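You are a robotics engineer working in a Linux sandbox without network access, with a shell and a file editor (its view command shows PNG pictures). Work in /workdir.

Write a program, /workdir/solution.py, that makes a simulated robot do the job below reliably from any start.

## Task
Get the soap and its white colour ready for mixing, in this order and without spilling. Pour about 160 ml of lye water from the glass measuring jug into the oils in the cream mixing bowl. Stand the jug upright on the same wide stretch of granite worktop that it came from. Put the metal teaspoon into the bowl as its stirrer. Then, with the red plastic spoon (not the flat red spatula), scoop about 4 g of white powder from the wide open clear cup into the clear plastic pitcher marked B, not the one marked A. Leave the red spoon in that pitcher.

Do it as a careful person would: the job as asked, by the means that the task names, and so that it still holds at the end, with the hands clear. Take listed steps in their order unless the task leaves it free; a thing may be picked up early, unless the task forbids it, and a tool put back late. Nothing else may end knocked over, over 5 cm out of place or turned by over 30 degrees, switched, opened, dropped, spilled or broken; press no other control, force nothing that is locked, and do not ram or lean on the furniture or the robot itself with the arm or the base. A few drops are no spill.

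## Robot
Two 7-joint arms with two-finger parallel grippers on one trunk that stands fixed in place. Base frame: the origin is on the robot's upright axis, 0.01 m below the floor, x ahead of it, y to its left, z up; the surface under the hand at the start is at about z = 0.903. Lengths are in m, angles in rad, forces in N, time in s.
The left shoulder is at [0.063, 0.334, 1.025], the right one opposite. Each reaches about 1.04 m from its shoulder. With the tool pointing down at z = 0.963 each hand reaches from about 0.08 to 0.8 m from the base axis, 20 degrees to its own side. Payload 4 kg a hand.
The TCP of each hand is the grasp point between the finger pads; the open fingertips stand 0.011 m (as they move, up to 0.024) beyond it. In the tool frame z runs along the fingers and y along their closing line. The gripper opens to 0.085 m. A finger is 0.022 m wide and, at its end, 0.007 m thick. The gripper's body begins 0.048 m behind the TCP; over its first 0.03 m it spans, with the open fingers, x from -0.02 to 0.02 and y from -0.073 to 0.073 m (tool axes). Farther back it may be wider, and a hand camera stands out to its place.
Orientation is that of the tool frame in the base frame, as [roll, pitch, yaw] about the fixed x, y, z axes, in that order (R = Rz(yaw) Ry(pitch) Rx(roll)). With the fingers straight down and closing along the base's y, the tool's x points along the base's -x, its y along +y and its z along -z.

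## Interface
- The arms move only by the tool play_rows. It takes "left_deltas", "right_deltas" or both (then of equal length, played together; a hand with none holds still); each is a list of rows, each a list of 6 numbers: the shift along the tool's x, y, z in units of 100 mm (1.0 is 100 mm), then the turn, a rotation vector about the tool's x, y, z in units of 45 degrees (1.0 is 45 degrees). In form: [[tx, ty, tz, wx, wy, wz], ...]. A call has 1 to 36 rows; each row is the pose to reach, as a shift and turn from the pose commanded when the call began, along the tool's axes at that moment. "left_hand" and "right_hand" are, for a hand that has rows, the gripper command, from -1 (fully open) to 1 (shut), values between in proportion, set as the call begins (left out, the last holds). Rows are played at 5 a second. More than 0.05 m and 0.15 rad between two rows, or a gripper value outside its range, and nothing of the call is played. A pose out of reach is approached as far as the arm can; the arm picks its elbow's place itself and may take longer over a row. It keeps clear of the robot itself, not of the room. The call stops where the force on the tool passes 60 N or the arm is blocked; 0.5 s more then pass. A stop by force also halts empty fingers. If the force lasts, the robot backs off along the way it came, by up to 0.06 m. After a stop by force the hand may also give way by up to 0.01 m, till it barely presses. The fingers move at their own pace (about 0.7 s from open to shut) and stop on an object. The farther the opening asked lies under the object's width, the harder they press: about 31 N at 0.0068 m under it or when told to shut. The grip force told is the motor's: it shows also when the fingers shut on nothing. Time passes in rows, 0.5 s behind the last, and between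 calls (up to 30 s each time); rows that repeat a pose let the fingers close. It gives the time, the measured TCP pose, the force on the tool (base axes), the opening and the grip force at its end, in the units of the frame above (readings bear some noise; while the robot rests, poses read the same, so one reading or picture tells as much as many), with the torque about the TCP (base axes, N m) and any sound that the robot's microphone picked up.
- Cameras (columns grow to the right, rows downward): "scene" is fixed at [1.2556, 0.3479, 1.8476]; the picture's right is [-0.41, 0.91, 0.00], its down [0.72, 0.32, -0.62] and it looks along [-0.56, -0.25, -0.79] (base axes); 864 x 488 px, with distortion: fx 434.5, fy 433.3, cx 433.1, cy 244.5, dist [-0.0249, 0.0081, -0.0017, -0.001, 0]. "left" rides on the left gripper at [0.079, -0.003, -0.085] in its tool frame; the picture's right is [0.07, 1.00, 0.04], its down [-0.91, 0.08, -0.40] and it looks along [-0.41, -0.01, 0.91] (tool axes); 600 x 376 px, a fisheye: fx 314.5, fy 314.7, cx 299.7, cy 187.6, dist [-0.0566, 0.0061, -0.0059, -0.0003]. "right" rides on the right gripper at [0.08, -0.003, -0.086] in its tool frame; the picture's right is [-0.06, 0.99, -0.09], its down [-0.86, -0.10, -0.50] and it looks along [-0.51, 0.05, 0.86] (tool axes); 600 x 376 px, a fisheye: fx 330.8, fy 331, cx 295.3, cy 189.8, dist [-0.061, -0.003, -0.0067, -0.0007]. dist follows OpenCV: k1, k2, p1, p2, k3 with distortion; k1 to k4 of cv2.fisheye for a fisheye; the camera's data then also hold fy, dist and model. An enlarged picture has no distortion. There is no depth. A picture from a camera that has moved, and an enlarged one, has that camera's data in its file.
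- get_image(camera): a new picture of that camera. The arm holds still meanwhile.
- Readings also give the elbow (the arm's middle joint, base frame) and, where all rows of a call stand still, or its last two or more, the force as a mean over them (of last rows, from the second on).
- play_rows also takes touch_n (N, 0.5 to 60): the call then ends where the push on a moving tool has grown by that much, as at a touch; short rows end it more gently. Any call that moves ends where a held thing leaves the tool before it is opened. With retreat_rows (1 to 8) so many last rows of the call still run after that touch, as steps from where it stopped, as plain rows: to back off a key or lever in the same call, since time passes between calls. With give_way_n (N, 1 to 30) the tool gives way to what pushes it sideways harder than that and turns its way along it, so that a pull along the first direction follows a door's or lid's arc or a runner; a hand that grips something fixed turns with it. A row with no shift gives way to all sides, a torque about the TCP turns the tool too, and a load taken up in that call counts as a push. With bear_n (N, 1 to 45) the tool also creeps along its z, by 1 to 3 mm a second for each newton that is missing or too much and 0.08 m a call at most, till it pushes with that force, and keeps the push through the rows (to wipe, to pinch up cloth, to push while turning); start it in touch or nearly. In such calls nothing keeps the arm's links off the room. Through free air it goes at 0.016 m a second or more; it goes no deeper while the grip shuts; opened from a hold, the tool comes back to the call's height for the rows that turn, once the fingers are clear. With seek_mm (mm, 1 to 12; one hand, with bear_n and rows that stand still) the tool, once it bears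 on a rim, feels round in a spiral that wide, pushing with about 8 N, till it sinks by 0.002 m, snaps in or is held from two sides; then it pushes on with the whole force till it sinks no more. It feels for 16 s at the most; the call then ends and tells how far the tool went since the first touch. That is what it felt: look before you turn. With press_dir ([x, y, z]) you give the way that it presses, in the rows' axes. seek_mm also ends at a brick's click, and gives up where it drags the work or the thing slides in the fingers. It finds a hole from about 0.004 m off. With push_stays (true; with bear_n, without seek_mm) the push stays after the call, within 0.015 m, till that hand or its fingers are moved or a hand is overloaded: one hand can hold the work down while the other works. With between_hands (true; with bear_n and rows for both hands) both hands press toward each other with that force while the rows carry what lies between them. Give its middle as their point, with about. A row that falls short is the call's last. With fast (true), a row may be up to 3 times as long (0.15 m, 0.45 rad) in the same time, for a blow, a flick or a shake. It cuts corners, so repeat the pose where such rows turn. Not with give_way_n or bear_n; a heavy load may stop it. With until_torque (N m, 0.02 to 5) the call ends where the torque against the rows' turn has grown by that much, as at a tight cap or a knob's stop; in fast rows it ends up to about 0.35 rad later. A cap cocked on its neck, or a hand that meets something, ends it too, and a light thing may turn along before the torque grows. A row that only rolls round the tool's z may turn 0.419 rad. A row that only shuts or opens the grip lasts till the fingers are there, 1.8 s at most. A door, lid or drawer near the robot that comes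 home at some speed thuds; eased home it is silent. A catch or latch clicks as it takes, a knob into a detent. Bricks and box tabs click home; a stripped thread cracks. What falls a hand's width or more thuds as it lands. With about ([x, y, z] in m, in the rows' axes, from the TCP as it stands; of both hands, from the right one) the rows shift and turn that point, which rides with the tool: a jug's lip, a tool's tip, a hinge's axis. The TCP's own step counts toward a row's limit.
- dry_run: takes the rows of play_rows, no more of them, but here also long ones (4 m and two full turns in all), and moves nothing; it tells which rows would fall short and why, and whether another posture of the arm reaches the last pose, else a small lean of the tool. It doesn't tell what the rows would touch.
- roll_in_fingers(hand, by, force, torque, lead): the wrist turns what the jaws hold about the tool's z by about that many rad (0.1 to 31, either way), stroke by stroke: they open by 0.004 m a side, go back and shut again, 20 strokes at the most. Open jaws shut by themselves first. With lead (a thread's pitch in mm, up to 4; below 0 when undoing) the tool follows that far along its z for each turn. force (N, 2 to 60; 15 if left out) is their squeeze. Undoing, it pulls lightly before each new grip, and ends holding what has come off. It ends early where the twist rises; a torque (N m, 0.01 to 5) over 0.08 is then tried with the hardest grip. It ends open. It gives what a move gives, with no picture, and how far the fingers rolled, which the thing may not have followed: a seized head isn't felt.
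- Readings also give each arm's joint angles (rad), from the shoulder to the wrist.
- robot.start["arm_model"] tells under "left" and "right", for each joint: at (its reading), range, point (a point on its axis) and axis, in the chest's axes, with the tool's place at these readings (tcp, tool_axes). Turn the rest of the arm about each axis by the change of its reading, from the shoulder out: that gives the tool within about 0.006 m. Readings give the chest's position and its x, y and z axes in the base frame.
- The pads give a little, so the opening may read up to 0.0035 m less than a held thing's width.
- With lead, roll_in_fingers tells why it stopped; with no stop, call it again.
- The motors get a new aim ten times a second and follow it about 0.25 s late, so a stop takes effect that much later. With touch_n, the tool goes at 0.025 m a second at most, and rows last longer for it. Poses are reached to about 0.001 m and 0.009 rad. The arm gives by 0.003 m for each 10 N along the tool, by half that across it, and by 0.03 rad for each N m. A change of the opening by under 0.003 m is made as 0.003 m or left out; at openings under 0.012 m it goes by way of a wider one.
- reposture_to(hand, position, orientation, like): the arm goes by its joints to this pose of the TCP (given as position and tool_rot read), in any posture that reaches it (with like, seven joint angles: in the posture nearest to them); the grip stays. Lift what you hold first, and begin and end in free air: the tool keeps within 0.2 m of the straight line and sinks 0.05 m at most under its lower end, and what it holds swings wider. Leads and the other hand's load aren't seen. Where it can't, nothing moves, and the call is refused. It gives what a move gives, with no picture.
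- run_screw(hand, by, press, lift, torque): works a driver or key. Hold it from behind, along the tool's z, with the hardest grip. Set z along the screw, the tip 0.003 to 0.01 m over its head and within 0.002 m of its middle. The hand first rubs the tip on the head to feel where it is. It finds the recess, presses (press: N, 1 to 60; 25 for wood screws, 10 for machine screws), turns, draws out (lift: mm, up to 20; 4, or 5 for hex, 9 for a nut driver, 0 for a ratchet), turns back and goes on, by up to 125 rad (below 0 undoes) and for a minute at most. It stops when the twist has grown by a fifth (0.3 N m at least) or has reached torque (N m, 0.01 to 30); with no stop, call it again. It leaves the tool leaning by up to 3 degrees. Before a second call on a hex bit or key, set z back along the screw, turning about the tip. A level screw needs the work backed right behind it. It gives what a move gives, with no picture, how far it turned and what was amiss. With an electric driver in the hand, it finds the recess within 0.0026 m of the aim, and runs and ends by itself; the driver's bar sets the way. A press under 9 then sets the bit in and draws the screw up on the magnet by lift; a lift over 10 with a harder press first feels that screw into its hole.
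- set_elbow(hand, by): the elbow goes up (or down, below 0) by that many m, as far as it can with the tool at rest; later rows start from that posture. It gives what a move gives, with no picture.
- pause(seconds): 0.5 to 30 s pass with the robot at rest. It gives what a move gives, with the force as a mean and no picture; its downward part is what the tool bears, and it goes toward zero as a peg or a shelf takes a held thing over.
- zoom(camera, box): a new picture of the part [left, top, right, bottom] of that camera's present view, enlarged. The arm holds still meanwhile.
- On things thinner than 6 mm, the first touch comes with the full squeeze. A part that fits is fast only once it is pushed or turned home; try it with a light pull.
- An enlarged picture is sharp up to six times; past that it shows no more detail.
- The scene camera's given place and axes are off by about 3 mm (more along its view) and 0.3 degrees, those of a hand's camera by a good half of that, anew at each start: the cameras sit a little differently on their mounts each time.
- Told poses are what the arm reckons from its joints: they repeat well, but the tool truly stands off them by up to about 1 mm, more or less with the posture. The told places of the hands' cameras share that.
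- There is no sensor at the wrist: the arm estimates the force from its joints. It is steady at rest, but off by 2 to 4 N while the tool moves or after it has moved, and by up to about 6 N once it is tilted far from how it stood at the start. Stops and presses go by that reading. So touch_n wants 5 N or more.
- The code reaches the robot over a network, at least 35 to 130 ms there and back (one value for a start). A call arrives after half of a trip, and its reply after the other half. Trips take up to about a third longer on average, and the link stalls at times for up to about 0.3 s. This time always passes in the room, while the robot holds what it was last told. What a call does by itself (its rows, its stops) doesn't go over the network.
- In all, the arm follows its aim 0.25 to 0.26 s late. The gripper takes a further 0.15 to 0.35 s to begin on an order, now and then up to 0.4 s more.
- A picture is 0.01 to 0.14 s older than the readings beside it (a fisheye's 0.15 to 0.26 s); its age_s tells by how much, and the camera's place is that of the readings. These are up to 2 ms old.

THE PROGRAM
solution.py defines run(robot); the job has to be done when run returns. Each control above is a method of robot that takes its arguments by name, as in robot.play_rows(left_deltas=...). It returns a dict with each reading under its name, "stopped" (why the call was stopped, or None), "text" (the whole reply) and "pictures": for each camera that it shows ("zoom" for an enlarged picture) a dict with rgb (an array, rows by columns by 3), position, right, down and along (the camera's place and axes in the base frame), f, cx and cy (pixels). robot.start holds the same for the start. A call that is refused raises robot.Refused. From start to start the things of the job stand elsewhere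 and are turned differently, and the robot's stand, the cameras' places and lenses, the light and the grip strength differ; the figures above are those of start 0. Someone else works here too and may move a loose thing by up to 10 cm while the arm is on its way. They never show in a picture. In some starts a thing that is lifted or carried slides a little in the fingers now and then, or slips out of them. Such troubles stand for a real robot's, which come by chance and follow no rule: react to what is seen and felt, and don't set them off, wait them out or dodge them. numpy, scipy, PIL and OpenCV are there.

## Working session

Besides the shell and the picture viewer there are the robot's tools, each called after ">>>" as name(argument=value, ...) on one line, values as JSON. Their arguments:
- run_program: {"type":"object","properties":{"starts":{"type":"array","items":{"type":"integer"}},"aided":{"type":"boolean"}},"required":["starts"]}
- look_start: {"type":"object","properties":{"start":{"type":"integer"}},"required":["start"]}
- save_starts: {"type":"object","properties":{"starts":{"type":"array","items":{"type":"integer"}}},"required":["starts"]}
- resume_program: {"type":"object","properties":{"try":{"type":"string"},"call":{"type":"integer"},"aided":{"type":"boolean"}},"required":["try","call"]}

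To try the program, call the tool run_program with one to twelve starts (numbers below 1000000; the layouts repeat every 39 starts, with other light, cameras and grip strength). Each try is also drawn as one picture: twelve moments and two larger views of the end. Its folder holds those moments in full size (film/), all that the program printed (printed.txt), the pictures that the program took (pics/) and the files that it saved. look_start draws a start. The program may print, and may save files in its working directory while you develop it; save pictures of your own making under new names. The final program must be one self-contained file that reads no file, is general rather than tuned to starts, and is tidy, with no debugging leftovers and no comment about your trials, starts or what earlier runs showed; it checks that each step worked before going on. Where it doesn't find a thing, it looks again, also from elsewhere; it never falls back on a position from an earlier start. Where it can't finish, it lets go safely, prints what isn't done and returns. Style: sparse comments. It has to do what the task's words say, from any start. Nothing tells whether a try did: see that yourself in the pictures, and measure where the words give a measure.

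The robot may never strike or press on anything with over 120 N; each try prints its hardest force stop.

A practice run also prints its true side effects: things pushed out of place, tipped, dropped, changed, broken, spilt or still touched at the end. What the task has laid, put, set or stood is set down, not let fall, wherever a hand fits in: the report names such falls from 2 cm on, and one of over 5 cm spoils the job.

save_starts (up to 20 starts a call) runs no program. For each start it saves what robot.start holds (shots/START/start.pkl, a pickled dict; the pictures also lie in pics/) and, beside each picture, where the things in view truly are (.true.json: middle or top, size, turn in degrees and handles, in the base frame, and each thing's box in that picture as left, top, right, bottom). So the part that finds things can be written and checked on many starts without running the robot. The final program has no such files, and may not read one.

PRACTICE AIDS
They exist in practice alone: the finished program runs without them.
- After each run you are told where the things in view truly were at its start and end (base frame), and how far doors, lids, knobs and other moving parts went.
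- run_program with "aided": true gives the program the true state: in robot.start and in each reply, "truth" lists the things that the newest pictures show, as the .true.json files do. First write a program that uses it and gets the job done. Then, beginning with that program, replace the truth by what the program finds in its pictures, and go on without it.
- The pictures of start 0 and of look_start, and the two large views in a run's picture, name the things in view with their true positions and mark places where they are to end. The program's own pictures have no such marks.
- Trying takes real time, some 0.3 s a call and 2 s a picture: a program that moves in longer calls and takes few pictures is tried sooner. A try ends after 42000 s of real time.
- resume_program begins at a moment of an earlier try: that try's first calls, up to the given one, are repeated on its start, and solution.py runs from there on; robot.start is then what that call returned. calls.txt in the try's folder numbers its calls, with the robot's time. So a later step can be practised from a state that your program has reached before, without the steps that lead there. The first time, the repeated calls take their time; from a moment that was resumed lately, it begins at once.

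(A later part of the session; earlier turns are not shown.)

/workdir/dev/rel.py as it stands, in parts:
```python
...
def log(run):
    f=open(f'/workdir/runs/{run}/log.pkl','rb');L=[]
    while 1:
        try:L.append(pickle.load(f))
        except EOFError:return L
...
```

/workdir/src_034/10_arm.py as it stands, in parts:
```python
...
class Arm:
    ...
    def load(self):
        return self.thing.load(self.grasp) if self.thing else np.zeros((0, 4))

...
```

```bash
cd /workdir && cat src/10_arm.py src/11_sight.py; ls runs | tail -14
```

```text
# ---------------------------------------------------------------- arms

class Chain:
    """Kinematics of one arm; every method takes a batch of postures or poses."""

    def __init__(self, model, chest):
        self.low, self.high = np.array(model["range"]).T
        back, points, axes = chest, [], []
        for point, axis, angle in zip(model["point"], model["axis"], model["at"]):
            points.append(apply(back, point))
            axes.append(back[:3, :3] @ unit(axis))
            back = back @ turn(-angle * unit(axis), np.array(point))
        self.points, self.axes = np.array(points), np.array(axes)
        tool_axes = Rotation.from_matrix(np.array(model["tool_axes"]).T).as_matrix()
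        self.tool = back @ frame(tool_axes, model["tcp"])
        self.shoulder = self.points[1]
        self.skews = np.array([np.cross(np.eye(3), axis) for axis in self.axes])

    def forward(self, q):
        """Tool poses, joint points and joint axes."""
        pose = np.tile(np.eye(4), (len(q), 1, 1))
        points, axes = np.empty((2, len(q), 7, 3))
        sin, cos = np.sin(q)[..., None, None], np.cos(q)[..., None, None]
        step = pose.copy()
        for j, (point, axis, skew) in enumerate(zip(self.points, self.axes, self.skews)):
            points[:, j] = pose[:, :3, :3] @ point + pose[:, :3, 3]
            axes[:, j] = pose[:, :3, :3] @ axis
            step[:, :3, :3] = np.eye(3) + sin[:, j] * skew + (1 - cos[:, j]) * (skew @ skew)
            step[:, :3, 3] = point - step[:, :3, :3] @ point
            pose = pose @ step
        return pose @ self.tool, points, axes

    def solve(self, q, goals, rounds=3):
        """The postures nearest to q that reach the goals, and by how much they miss."""
        for i in range(rounds + 1):
            poses, points, axes = self.forward(q)
            twist = Rotation.from_matrix(goals[:, :3, :3] @ poses[:, :3, :3].transpose(0, 2, 1)).as_rotvec()
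            error = np.hstack([goals[:, :3, 3] - poses[:, :3, 3], 0.3 * twist])
            if i == rounds:
                return q, np.linalg.norm(error, axis=1)
            jac = np.concatenate([np.cross(axes, poses[:, None, :3, 3] - points), 0.3 * axes], axis=2)
            step = jac @ np.linalg.solve(jac.transpose(0, 2, 1) @ jac + 2e-4 * np.eye(6), error[..., None])
            q = q + np.clip(step[..., 0], -0.4, 0.4)

    def postures(self, goals, swivel, flip):
        """Postures for the goals with the elbow swung out of the upright plane by swivel."""
        upper, fore = np.diff(self.points[[1, 3, 5], 2])
        reach = goals[:, :3, 3] - goals[:, :3, 2] * (self.tool[2, 3] - self.points[5, 2]) - self.shoulder
        length = np.clip(np.linalg.norm(reach, axis=1), upper - fore + 1e-3, upper + fore - 1e-4)
        along = unit(reach)
        up = unit(Z - along * along[:, 2:])
        up = up * np.cos(swivel)[:, None] + np.cross(along, up) * np.sin(swivel)[:, None]
        lift = np.arccos((upper ** 2 + length ** 2 - fore ** 2) / (2 * upper * length))[:, None]
        bend = np.arccos((length ** 2 - upper ** 2 - fore ** 2) / (2 * upper * fore))
        link, hinge = along * np.cos(lift) + up * np.sin(lift), np.cross(up, along)
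        base = np.stack([np.cross(hinge, link), hinge, link], axis=2)

        def angles(m, sign):
            return np.stack([np.arctan2(sign * m[:, 1, 2], sign * m[:, 0, 2]),
                             sign * np.arccos(np.clip(m[:, 2, 2], -1, 1)),
                             np.arctan2(sign * m[:, 2, 1], -sign * m[:, 2, 0])], axis=1)

        elbow = base @ Rotation.from_rotvec(bend[:, None] * Y).as_matrix()
        wrist = elbow.transpose(0, 2, 1) @ goals[:, :3, :3] @ self.tool[:3, :3].T
        q = np.column_stack([angles(base, np.where(base[:, 2, 0] > 0, -1, 1)), bend, angles(wrist, flip)])
        return self.solve(q * np.sign(self.axes.sum(axis=1)), goals)

    def slack(self, q):
        """How far the postures keep from joint ends and from the stretched arm."""
        room = np.minimum(q - self.low, self.high - q)
        room[..., 3] = np.minimum(room[..., 3], q[..., 3] - 0.25)
        return room.min(axis=-1)


def hand_balls(opening):
    """Balls (x, y, z, radius in the tool frame) that cover the wrist, the gripper and its camera."""
    balls = [(0, 0, z, 0.047) for z in (-0.31, -0.25, -0.19, -0.135)]
    balls += [(0, 0, -0.088, 0.04), (0.08, 0, -0.097, 0.032), (-0.05, 0, -0.1, 0.03)]
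    for side in (-1, 1):
        balls += [(0.056, side * 0.025, -0.17, 0.03), (0, side * 0.045, -0.068, 0.026),
                  (0, side * (opening / 2 + 0.015), -0.028, 0.02), (0, side * (opening / 2 + 0.003), 0.007, 0.014)]
    return np.array(balls)


def gaps(centres, radii, others, other_radii):
    """Smallest gap between two sets of balls, for each of a batch."""
    squares = ((centres ** 2).sum(-1)[..., None] + (others ** 2).sum(-1)[..., None, :]
               - 2 * centres @ np.swapaxes(others, -1, -2))
    return (np.sqrt(np.maximum(squares, 0)) - radii[:, None] - other_radii).min(axis=(-1, -2))


class Arm:
    """One arm with its gripper and camera."""

    def __init__(self, link, side):
        self.link, self.side, self.world = link, side, link.world
        start = link.state
        chest = frame(np.array(start["chest axes"]).T, start["chest position"])
        self.chain = Chain(start["arm_model"][side], chest)
        self.camera = inverse(self.pose) @ Picture(start["pictures"][side]).pose
        self.mirror = np.array([1, np.sign(self.chain.shoulder[1]), 1])
        self.other = self.thing = self.grasp = self.width = None
        self.random = np.random.default_rng(0)
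        mast = [(0, 0, z, 0.04) for z in np.arange(0.9, 1.75, 0.05)]
        feet = [(*self.chain.shoulder * [1, y, 1] - z * Z, 0.06) for y in (-1, 1) for z in (0, 0.06, 0.12)]
        self.trunk = np.array(mast + feet)

    @property
    def pose(self):
        roll, pitch, yaw = self.link.state[self.side + "_tool_rot"]
        return placed(self.link.state[self.side + "_position"], yaw, pitch, roll)

    @property
    def joints(self):
        return np.array(self.link.state[self.side + "_joint angles"])

    @property
    def opening(self):
        return self.link.state[self.side + "_opening"]

    @property
    def load(self):
        return self.thing.load(self.grasp) if self.thing else np.zeros((0, 4))

    @property
    def held(self):
        return Thing(self.thing.shape, self.pose @ inverse(self.grasp), self.thing.scale, self.thing.score)

    def rows(self, poses):
        here = self.pose
        steps = [difference(here, pose) for pose in poses]
        return {self.side + "_deltas": [np.r_[d * 10, w / rad(45)].tolist() for d, w in steps]}

    def follow(self, poses, step=0.03, swing=0.11, ease=False, **options):
        """Moves through the poses; gives the reason if it was stopped."""
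        path = resample([self.pose] + list(poses), step, swing, ease=ease)
        for part in np.array_split(np.arange(len(path)), -(-len(path) // 36)):
            stopped = self.link.call("play_rows", **self.rows([path[i] for i in part]), **options)["stopped"]
            if stopped:
                return stopped
            if np.any(np.array(distance(self.pose, path[part[-1]])) > [0.012, 0.08]):
                raise Trouble(f"the {self.side} arm fell short")
        return None

    def move(self, poses, **options):
        stopped = self.follow(poses, **options)
        if stopped:
            raise Trouble(f"the {self.side} arm was stopped: {stopped}")

    def carry(self, poses, **options):
        """Moves the held thing through the poses."""
        self.move([pose @ self.grasp for pose in poses], **options)
        self.check_hold()

    def retrace(self, way):
        """Carries the held thing back to the beginning of a way, from wherever it is on it."""
        reached = np.argmin([np.dot(distance(self.held.pose, pose), (1, 0.2)) for pose in way])
        self.carry(way[reached::-1], step=0.025, swing=0.1, ease=True)

    def check_hold(self):
        if self.thing and not 0.0015 < self.opening < 0.02:
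            name, self.thing = self.thing.shape.name, None
            raise Trouble(f"the {name} is not in the {self.side} hand")

    def take(self, thing, grasp):
        self.grip(0)
        self.thing, self.grasp, self.width = thing, grasp, self.opening
        self.check_hold()

    def release(self, opening, back):
        self.grip(opening)
        self.thing = None
        self.move([self.pose @ shift(-back * Z)], step=0.012)

    def grip(self, opening):
        command = float(np.clip(1 - 2 * opening / 0.085, -1, 1))
        self.link.call("play_rows", **{self.side + "_deltas": [[0.0] * 6] * 6, self.side + "_hand": command})

    def assume(self, q, pose=None):
        """Goes to a nearby posture by the joints or, where the robot refuses that, by rows."""
        line = self.chain.forward(np.linspace(self.joints, q, 8))[0]
        pose = line[-1] if pose is None else pose
        orientation = Rotation.from_matrix(pose[:3, :3]).as_euler("xyz")
        try:
            return self.link.call("reposture_to", hand=self.side, position=pose[:3, 3].tolist(),
                                  orientation=orientation.tolist(), like=q.tolist())["stopped"]
        except Trouble:
            return self.follow([*line[1:-1], pose])

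    def balls(self, q, opening=None, load=None):
        """Centres and radii of balls that cover the arm: five on the upper arm, four on the forearm, then the rest."""
        poses, points, _ = self.chain.forward(q)
        hand = np.concatenate([np.broadcast_to(part, (len(q), *part.shape[-2:])) for part in
                               (hand_balls(opening or self.opening), self.load if load is None else load)], axis=1)
        upper, fore = np.linspace(0.2, 1, 5)[:, None], np.linspace(0.2, 0.8, 4)[:, None]
        centres = np.concatenate([points[:, 1:2] * (1 - upper) + points[:, 3:4] * upper,
                                  points[:, 3:4] * (1 - fore) + points[:, 5:6] * fore,
                                  hand[..., :3] @ poses[:, :3, :3].transpose(0, 2, 1) + poses[:, None, :3, 3]], axis=1)
        return centres, np.r_[[0.058] * 5, [0.052] * 4, hand[0, :, 3]]

    def room(self, q, opening=None, load=None, skip=(), trust=1, alone=False):
        """Clearance of the postures from the things around and from the robot itself."""
        centres, radii = self.balls(q, opening, load)
        room = self.world.clearance(centres[:, 3:], radii[3:], skip, trust).min(axis=1)
        own = np.minimum(gaps(centres[:, 3:], radii[3:], self.trunk[:, :3], self.trunk[:, 3]),
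                         gaps(centres[:, 11:], radii[11:], centres[:, :4], radii[:4]))
        if not alone:
            own = np.minimum(own, gaps(centres, radii, *self.other.balls(self.other.joints[None])) - 0.01)
        return np.minimum(room, own - 0.01)

    def rate(self, routes, loads, steps=24, here=False, **body):
        """For each chain of tool poses: its merit (below 0 if it can't be done) and the posture to begin it in."""
        paths = np.array([[route[0], *resample(route, count=steps)] if len(route) > 1 else route for route in routes])
        if here:
            index, swivel = np.arange(len(paths)), np.zeros(len(paths))
            first = np.tile(self.joints, (len(paths), 1))
        else:
            index, swivel, flip = np.reshape(np.meshgrid(range(len(paths)), [-0.6, 0, 0.6], [1, -1]), (3, -1))
            index = index.astype(int)
            first = self.chain.postures(paths[index, 0], swivel, flip)[0]
        q, live = first.copy(), np.arange(len(first))
        slack, room = np.full(len(q), 0.4), np.full(len(q), 0.04)
        for goals in paths.transpose(1, 0, 2, 3):
            if len(live):
                q[live], miss = self.chain.solve(q[live], goals[index[live]])
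                slack[live] = np.minimum(slack[live], np.where(miss < 0.003, self.chain.slack(q[live]), -1))
                live = live[slack[live] > 0.03]
            if len(live):
                room[live] = np.minimum(room[live], self.room(q[live], load=loads[index[live]], **body))
                live = live[room[live] > 0]
        score = np.sqrt(slack[live] / 0.4) * np.sqrt(room[live] / 0.04) * (1 - 0.25 * np.abs(swivel[live]))
        score *= 1 - 0.015 * np.abs(first[live] - self.joints).sum(axis=1)
        merit, postures = np.full(len(paths), -1.0), np.zeros((len(paths), 7))
        for k in np.argsort(score):
            merit[index[live[k]]], postures[index[live[k]]] = score[k], first[live[k]]
        return merit, postures

    def withdraw(self):
        """Backs out of a tight place, step by step the way that gains the most room."""
        if self.opening < 0.0015 or (self.opening < 0.012 and not self.thing):
            self.thing = None
            self.grip(0.028)
        for _ in range(6):
            if self.room(self.joints[None])[0] > 0.02:
                return
            poses = np.array([shift(0.03 * unit(Z - share * (Z + self.pose[:3, 2]))) @ self.pose for share in (1, 0.5, 0)])
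            q, miss = self.chain.solve(np.tile(self.joints, (3, 1)), poses)
            room = np.where((miss < 0.002) & (self.chain.slack(q) > 0.02), self.room(q), -1)
            if room.max() == -1:
                return
            self.follow([poses[np.argmax(room)]], step=0.015)

    def way_to(self, goal):
        """Postures that lead to the goal through free space (two random trees that grow together)."""
        start = self.joints
        ends = np.minimum(self.room(np.array([start, goal])) - 0.004, 0.03)

        def free_until(a, b):
            line = np.linspace(a, b, int(np.abs(b - a).max() / 0.04) + 2)
            need = np.minimum(ends[0] + 0.1 * np.abs(line - start).max(axis=1),
                              ends[1] + 0.1 * np.abs(line - goal).max(axis=1))
            blocked = np.flatnonzero(self.room(line) < np.minimum(need, 0.03))
            return (line[max(blocked[0] - 2, 0)], False) if len(blocked) else (b, True)

        def grow(tree, target):
            branch = min(tree, key=lambda path: np.abs(path[-1] - target).sum())
            reached, done = free_until(branch[-1], target)
            tree.append(branch + [reached])
            return done

        trees = [[start]], [[goal]]
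        for i in range(600):
            if i:
                middle = start + (goal - start) * self.random.choice([0, 0.5, 1])
                target = middle + self.random.normal(0, min(0.3 + 0.01 * i, 1.0), 7)
                grow(trees[i % 2], np.clip(target, self.chain.low + 0.25, self.chain.high - 0.1))
            if grow(trees[1 - i % 2], trees[i % 2][-1][-1]):
                path = trees[0][-1] + trees[1][-1][-2::-1]
                way, k = [start], 0
                while k < len(path) - 1:
                    k = next(j for j in range(len(path) - 1, k, -1) if j == k + 1 or free_until(path[k], path[j])[1])
                    way.append(path[k])
                return way
< truncated lines 284-391 >
...f):
        """Views of the whole worktop from the fixed camera and from both hands."""
        link = self.link
        self.rest()
        views = [link.view("scene")]
        corners = views[0].project(np.array(list(itertools.product((0.12, 0.88), (-0.58, 0.48), (0.9, 1.03)))))
        low, high = np.clip([corners.min(axis=0), corners.max(axis=0)], 0, views[0].whole.size)
        size = views[0].whole.size * 0.0008 * views[0].whole.focal / np.linalg.norm(views[0].eye - (0.45, 0, 0.9))
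        counts = np.ceil((high - low - size) / (0.97 * size)).astype(int).clip(0) + 1
        for corner in itertools.product(*map(np.linspace, low, high - size, counts)):
            link.zoom(views[0], np.r_[corner, corner + size])
        for arm in link.arms:
            for station in STATIONS:
                self.station(arm, *station)
                views.append(link.view(arm.side))
                for box in ((30, 0, 310, 280), (290, 0, 570, 280)):
                    link.zoom(views[-1], box)
            self.rests[arm] = arm.joints
        return views

    def search(self, shape, views, area=AREA):
        others = [thing for thing in self.things.values() if thing.shape in (BOWL, CUP) and thing.shape is not shape]
        if not shape.wall:
            views = [view.without(others) for view in views]
        found = shape.find(views, self.world.top, self.things[BOWL].scale, area)
        return [thing for thing in found if all(np.linalg.norm(thing.foot - other.foot) > 0.05 for other in
                                                self.things.values() if other.shape.wall and other.shape is not shape)]

    def survey(self, spoons):
        """Finds the worktop, the vessels, the given spoons and everything that stands in the way."""
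        views = self.sweep()
        bowls = BOWL.find(views, calibrate(views), 1.0, loose=True)
        if not bowls:
            raise Trouble("the mixing bowl was not found")
        self.things.clear()
        self.things[BOWL], self.world.top = bowls[0], bowls[0].foot[2]
        for shape in (PITCHER, JUG, CUP, *(shape for shape in spoons if shape is SPOON)):
            found = [thing for thing in self.search(shape, views) if shape is not PITCHER or letter_on(thing, views) == "B"]
            if found:
                self.things[shape] = found[0]
        self.world.furnish(*carve(views, self.world.top, self.things.values()))
        if TEASPOON in spoons:
            self.sort_out(self.search(TEASPOON, views))

    def sort_out(self, teaspoons):
        """Shiny metal is easily mistaken, so whatever may be the teaspoon is looked at closely."""
        for thing in teaspoons:
            thing.score += 2 * np.minimum(self.world.clearance(thing.hull() + 0.05 * Z, 0), 0.03).mean()
        best = 0.15
        for thing in sorted(teaspoons, key=lambda thing: -thing.score):
            for seen in self.search(TEASPOON, self.circle(thing.middle), around(thing.foot, 0.17))[:1]:
                if seen.score > best:
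                    self.things[TEASPOON], best = seen, seen.score
            if best > 0.27:
                return

    def close_up(self, camera, point, half):
        view = self.link.view(camera)
        pixels = half * view.whole.focal[0] / np.linalg.norm(point - view.eye)
        if pixels < 200:
            self.link.zoom(view, np.concatenate(around(view.project(point), pixels)))
        return view

    def glance(self, point, half):
        """Views of a point from all cameras as they stand."""
        return [self.close_up(camera, point, half) for camera in ("left", "right", "scene")]

    def circle(self, point):
        """Views of a point from the fixed camera, and from three sides by a free hand."""
        self.rest()
        views = [self.close_up("scene", point, 0.2)]
        arm = min(self.link.arms, key=lambda arm: (bool(arm.thing), np.linalg.norm(arm.chain.shoulder - point)))
        if arm.opening < 0.08:
            arm.grip(0.085)
        home = np.arctan2(*(arm.chain.shoulder - point)[1::-1])
        for sector in (-110, 0, 110):
            eyes = [np.r_[point[:2], self.world.top + z] + 0.16 * heading(home + rad(sector + angle))
                    for angle in (-25, 0, 25) for z in (0.38, 0.45)]
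            for plan in ranked(self.outlooks(arm, eyes, point, 0.15, (0, -0.45, 0.45)))[:1]:
                begin(plan)
                views.append(self.close_up(arm.side, point, 0.17))
        return views

    def locate(self, shape):
        """Looks closely where a thing last was; gives the thing as it stands now, and the views."""
        if shape in self.things:
            for _ in range(3):
                last = self.things[shape]
                views = self.circle(last.middle)
                found = self.search(shape, views, around(last.foot, shape.reach + 0.15))
                if not found:
                    break
                self.things[shape] = found[0]
                if np.linalg.norm(found[0].foot - last.foot) < 0.03:
                    return found[0], views
        raise Lost(f"the {shape.name} was not found")

    def confirm(self, shape):
        """Checks that a thing hasn't been moved. A doubt that a closer look has cleared isn't raised again."""
        thing = self.things[shape]
        views = self.glance(thing.middle, shape.reach + 0.04)
        if not thing.seen_in(views):
            doubted, self.doubted[shape] = self.doubted.get(shape), thing
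            if not doubted or np.dot(distance(doubted.pose, thing.pose), (1, 0.05)) > 0.005:
                if shape.wall:
                    self.things[shape] = [*self.search(shape, views, around(thing.foot, shape.reach + 0.15)), thing][0]
                raise Trouble(f"the {shape.name} seems to have been moved")
        return views
033_start78
033_start83
034_start39001
034_start40445
034_start41889
034_start43333
034_start44778
034_start46222
034_start47666
034_start49111
034_start50555
034_start51999
034_start53444
034_start54892
```

```bash
cd /workdir && ls runs/034_start44778 runs/034_start44778/film; sed -n 284,360p src/10_arm.py; sed -n 1,40p src/11_sight.py; cat dev/cpics.py; cat dev/rel.py
```

```text
runs/034_start44778:
calls.txt
events.pkl
film
film.png
heights75.npy
log.pkl
out.txt
pics
printed.txt
solution.py
times.txt

runs/034_start44778/film:
00_0s.png
01_53s.png
02_110s.png
03_161s.png
04_214s.png
05_309s.png
06_372s.png
07_474s.png
08_498s.png
09_545s.png
10_581s.png
11_634s.png
        raise Trouble(f"the {self.side} arm finds no free way")

    def travel(self, goal, pose=None):
        """Takes the arm to a posture, in short legs so that it keeps to the planned way."""
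        way = self.way_to(goal)
        legs = [q for a, b in zip(way, way[1:])
                for q in np.linspace(a, b, int(np.max(np.abs(b - a) / [0.8, 0.8, 0.8, 0.8, 1, 1, 2])) + 2)[1:]]
        for q in legs:
            stopped = self.assume(q, pose if q is legs[-1] else None)
            if stopped:
                raise Trouble(f"the {self.side} arm did not get through: {stopped}")
        self.check_hold()


def by_merit(plans):
    return sorted((plan for plan in plans if plan.merit > 0), key=lambda plan: -plan.merit)


def ranked(plans, **options):
    """The plans that can be done, best first, each with its merit and its first posture."""
    for arm in {plan.arm for plan in plans}:
        own = [plan for plan in plans if plan.arm is arm]
        loads = np.array([getattr(plan, "load", arm.load) for plan in own])
        for plan, merit, posture in zip(own, *arm.rate([plan.route for plan in own], loads, **options)):
            plan.merit, plan.posture = merit * getattr(plan, "weight", 1), posture
    return by_merit(plans)


def choose(world, aim, planner):
    """The planner's best plan. Heights are overrated where little was seen, so they are cut if nothing else helps."""
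    for share in (1.0, 0.8, 0.6):
        world.measure(share)
        plans = planner()
        if plans:
            return plans[0]
    raise Trouble(f"there is no way to {aim}")


def begin(plan):
    plan.arm.travel(plan.posture, plan.route[0])


class Link:
    """The robot, with its newest readings."""

    def __init__(self, robot):
        self.robot = robot
        self.state = dict(robot.start)
        self.mounts = {camera: np.zeros(6) for camera in ("left", "right", "scene")}
        self.world = World()
        self.left, self.right = self.arms = Arm(self, "left"), Arm(self, "right")
        self.left.other, self.right.other = self.right, self.left

    def call(self, name, **arguments):
        try:
            reply = getattr(self.robot, name)(**arguments)
        except self.robot.Refused as refusal:
            raise Trouble(f"{name} was refused: {refusal}")
        self.state.update(reply)
        return reply

    def view(self, camera, data=None):
        view = View(camera, data or self.call("get_image", camera=camera)["pictures"][camera], self.mounts)
        for arm in self.arms:
            centres, radii = arm.balls(arm.joints[None], load=np.zeros((0, 4)))
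            view.hide(centres[0], radii)
        return view

    def zoom(self, view, box):
        box = [int(edge) for edge in np.clip(box, 0, np.tile(view.whole.size, 2))]
        if min(box[2] - box[0], box[3] - box[1]) > 20:
            view.add(Picture(self.call("zoom", camera=view.camera, box=box)["pictures"]["zoom"]))


# ---------------------------------------------------------------- looking

# For the left hand: where its camera is, where it looks and which way it sits on the hand. The last is the resting place.
STATIONS = [((0.30, 0.10), (0.33, 0.10), -100), ((0.50, 0.08), (0.55, 0.40), -100), ((0.62, 0.12), (0.66, 0.10), -60),
            ((0.58, 0.44), (0.56, 0.24), -20), ((0.40, 0.66), (0.46, 0.40), 80), ((0.27, 0.42), (0.31, 0.27), 0)]


class Sight:
    """Finds the things and keeps the world up to date."""

    def __init__(self, link):
        self.link, self.world, self.things = link, link.world, link.world.things
        self.rests, self.doubted = {}, {}

    def outlooks(self, arm, eyes, target, dip=0.0, pans=(0.0,)):
        """Plans that point a hand's camera at the target; dip and pan take it off the middle of the picture."""
        return [Plan(arm=arm, weight=1 - abs(pan),
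                     route=[facing(eye, target) @ turn(roll * Z) @ turn(pan * Y - dip * X) @ inverse(arm.camera)])
                for eye in eyes for roll in rad(np.arange(0, 360, 30)) for pan in pans]

    def station(self, arm, eye, target, side):
        eyes = [np.r_[eye, z] * arm.mirror for z in (1.38, 1.42)]
        plans = self.outlooks(arm, eyes, np.r_[target, 0.9] * arm.mirror)
        for plan in plans:
            plan.weight = np.exp(4 * plan.route[0][:3, 0] @ (heading(rad(side)) * arm.mirror) - 5 * plan.route[0][2, 3])
        begin(choose(self.world, "look over the worktop", lambda: ranked(plans)))

    def rest(self, *arms):
        for arm in arms or self.link.arms:
            if np.abs(arm.joints - self.rests.get(arm, 9)).max() > 0.05 and not (arm.thing and arm.thing.shape is JUG):
                self.station(arm, *STATIONS[-1])
                self.rests[arm] = arm.joints

    def sweep(self):
        """Views of the whole worktop from the fixed camera and from both hands."""
        link = self.link
        self.rest()
        views = [link.view("scene")]
# pictures by CALL number: cpics.py RUN a:b[,c:d] cols width [pat]
import sys;sys.path.insert(0,'/workdir/dev')
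from common import *
def call_pics(run):
    d,L=load_log(run)
    fs=[f for f in sorted(glob.glob(d+'/pics/*.png'),key=lambda f:int(os.path.basename(f).split('_')[0])) if '/000_' not in f]
    return [(n,name,kw['camera'],fs.pop(0)) for n,name,kw,r in L if name in ('get_image','zoom') and fs]
if __name__=='__main__':
    cols=int(sys.argv[3]);w=int(sys.argv[4]);pat=sys.argv[5] if len(sys.argv)>5 else '';ims=[]
    for run,rs in zip(sys.argv[1].split('+'),sys.argv[2].split('+')):
        R=[tuple(map(int,(r.split(':')*2)[:2])) for r in rs.split(',')]
        for n,name,c,f in call_pics(run):
            if any(a<=n<=b for a,b in R) and pat in name+c:
                im=load_pic(f)['rgb'];s=w/max(im.shape[:2]);im=cv2.resize(im,None,fx=s,fy=s,interpolation=cv2.INTER_AREA)
                cv2.putText(im,'%d %s'%(n,c),(3,14),0,0.45,(255,255,0),1);ims.append(im)
    save('a',tile(pad(ims),cols));print(len(ims))
# force and give of the tool at every release of the teaspoon: rel.py RUNS
import sys,pickle,numpy as np
from scipy.spatial.transform import Rotation as R
def log(run):
    f=open(f'/workdir/runs/{run}/log.pkl','rb');L=[]
    while 1:
        try:L.append(pickle.load(f))
        except EOFError:return L
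for run in sys.argv[1:]:
    run=run.split('/')[-1];L=log(run);o=[]
    for i,(n,name,kw,rep) in enumerate(L[:-1]):
        if kw.get('touch_n')==4:
            s='left' if 'left_deltas' in kw else 'right';nx=L[i+1+(L[i+1][1]=='get_image')][3]
            z=R.from_euler('xyz',rep[s+'_tool_rot']).as_matrix()[:,2];out=z*[1,1,0];out/=np.linalg.norm(out);B=np.array([out,np.cross([0,0,1],out),[0,0,1]])
            F=B@(np.array(rep[s+'_ft_force'])-nx[s+'_ft_force']);d=B@(np.array(nx[s+'_position'])-rep[s+'_position'])*1000
            o.append('F%4.1f %4.1f %4.1f d%4.1f %4.1f %4.1f'%(*F,*d));g=rep[s+'_gripper_force']
    print(run,'g%.0f'%g if o else '',' | '.join(o[:3]))
```

View /workdir/runs/034_start44778/film.png

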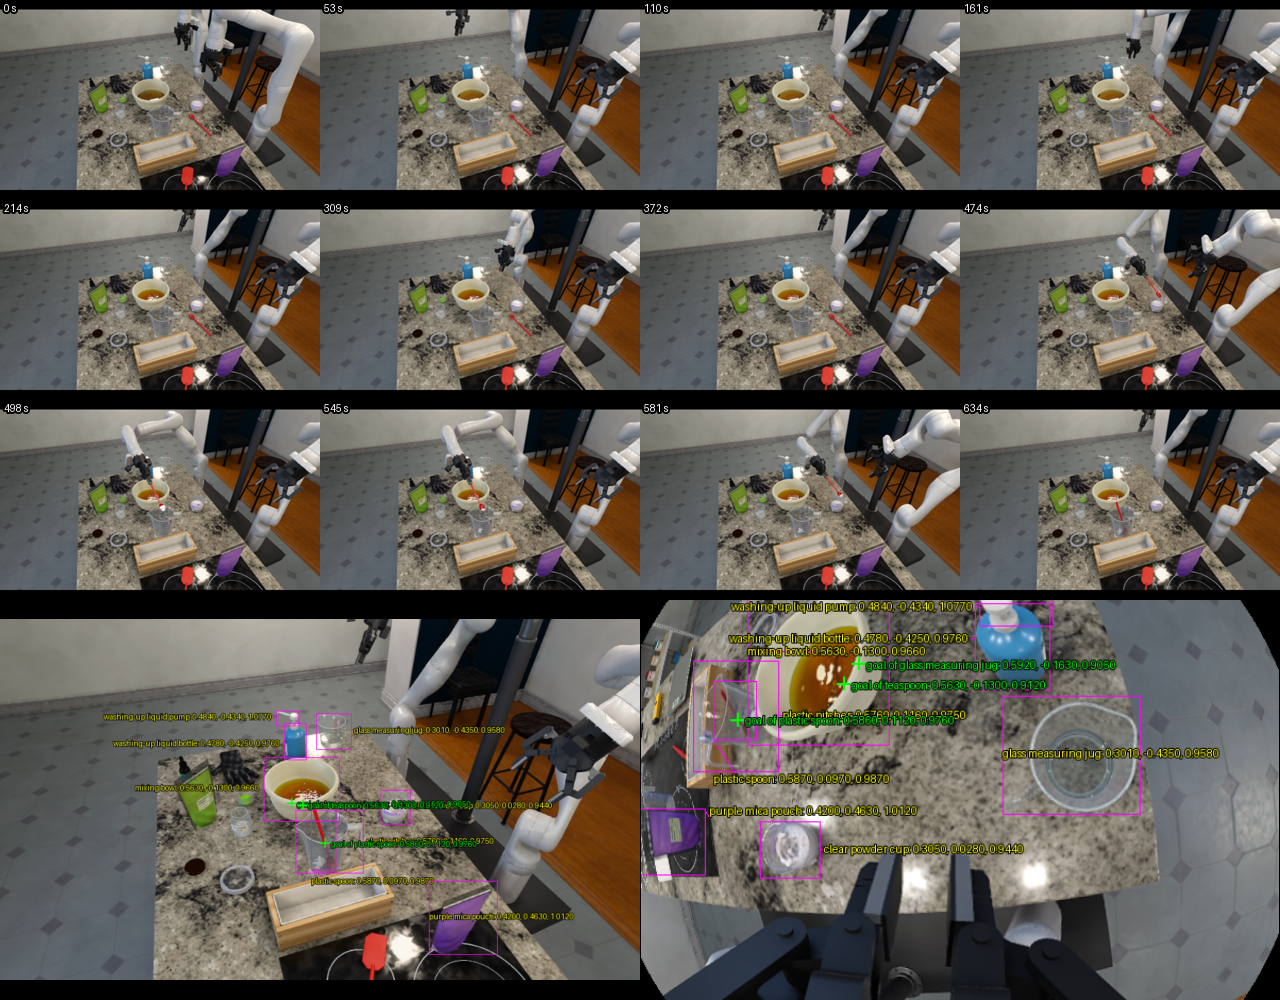

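```bash
cd /workdir && export OPENBLAS_NUM_THREADS=1 && python3 dev/rel.py runs/034_* && for r in 44778 46222 47666; do echo $r; grep -n "touch_n.: 4\b\|touch_n=4\b" runs/034_start$r/calls.txt | cut -c1-100 | head -3; done; sed -n 1,5p runs/034_start44778/calls.txt | cut -c1-200; python3 - <<'E'
import pickle
for r in (44778,46222,47666):
    f=open(f'/workdir/runs/034_start{r}/log.pkl','rb');L=[]
    while 1:
        try:L.append(pickle.load(f))
        except EOFError:break
    i=[i for i,x in enumerate(L) if x[2].get('touch_n')==4][0]
    print(r,[(n,name[:4],kw.get('camera','')) for n,name,kw,rep in L[i-8:i+28] if name in('zoom',) or kw.get('touch_n')])
E
```

```text
034_start39001 g50 F 0.0 -0.2  0.9 d 0.1  0.1  0.1 | F 0.2 -0.0  0.3 d 0.1 -0.1  0.1
034_start40445 g42 F 0.2  0.3  0.5 d 0.0  0.0  0.0 | F 2.4 -0.6 -0.2 d 0.2 -1.1  1.5
034_start41889 g32 F 0.6  0.9  0.5 d 0.5  0.9  0.0 | F-0.1  1.2 -0.5 d 1.0  0.3  1.7
034_start43333 g85 F 0.3  0.0  0.4 d 0.3 -1.1  0.2 | F-1.4  0.8  0.8 d 0.3 -0.1 -0.3
034_start44778 g69 F 0.0  0.0  0.4 d 0.0  0.0  0.0 | F-0.5  0.2 -0.9 d 0.7  0.2  1.4
034_start46222 g46 F 0.1 -0.1  0.7 d 0.0  0.0  0.0 | F-0.2  0.7 -1.5 d-0.1 -0.3  1.8
034_start47666 g29 F-1.3  0.9  3.1 d-0.7  0.2 -2.2 | F-1.0  0.7 -0.5 d-0.2 -0.4  1.0
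034_start49111 g82 F 0.2  0.0  0.7 d 0.0  0.0  0.1 | F-0.1 -1.0  1.6 d-0.2 -0.1 -0.1
034_start50555 g44 F 0.1  0.1  0.2 d 0.4  0.6  0.2 | F-0.5  0.2 -2.7 d 0.1 -0.2  2.1
034_start51999 g30 F 0.1  0.0 -0.2 d 0.1 -0.1  0.0 | F 0.2 -0.4  0.2 d-0.2  0.0  1.0
034_start53444 g92 F-0.1 -0.1  0.6 d 0.0  0.0  0.0 | F-1.1 -1.6 -0.5 d 0.8 -0.8  1.3
034_start54892 g49 F 0.3 -0.5  0.8 d 0.5 -0.4  0.0 | F-0.4  0.1  0.4 d 0.0  0.0  0.0
44778
46222
47666
1 4.1 s reposture_to
2 8.0 s reposture_to
3 11.1 s reposture_to
4 14.2 s reposture_to
5 17.4 s reposture_to
44778 [(209, 'zoom', 'left'), (212, 'zoom', 'scene'), (214, 'play', ''), (221, 'zoom', 'scene'), (226, 'zoom', 'right'), (229, 'zoom', 'right'), (233, 'zoom', 'right'), (237, 'zoom', 'scene'), (240, 'zoom', 'left')]
46222 [(207, 'zoom', 'left'), (209, 'zoom', 'right'), (211, 'zoom', 'scene'), (213, 'play', ''), (220, 'zoom', 'scene'), (224, 'zoom', 'right'), (227, 'zoom', 'right'), (230, 'zoom', 'right'), (234, 'zoom', 'scene'), (238, 'zoom', 'left')]
47666 [(207, 'zoom', 'right'), (209, 'zoom', 'scene'), (211, 'play', ''), (217, 'zoom', 'scene'), (221, 'zoom', 'right'), (224, 'zoom', 'right'), (228, 'zoom', 'right'), (232, 'zoom', 'scene'), (236, 'zoom', 'left')]
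```

```bash
cd /workdir && export OPENBLAS_NUM_THREADS=1 && python3 dev/cpics.py 034_start44778+034_start46222+034_start47666 221:233+220:230+217:228 4 400 zoom
```

```text
12
```

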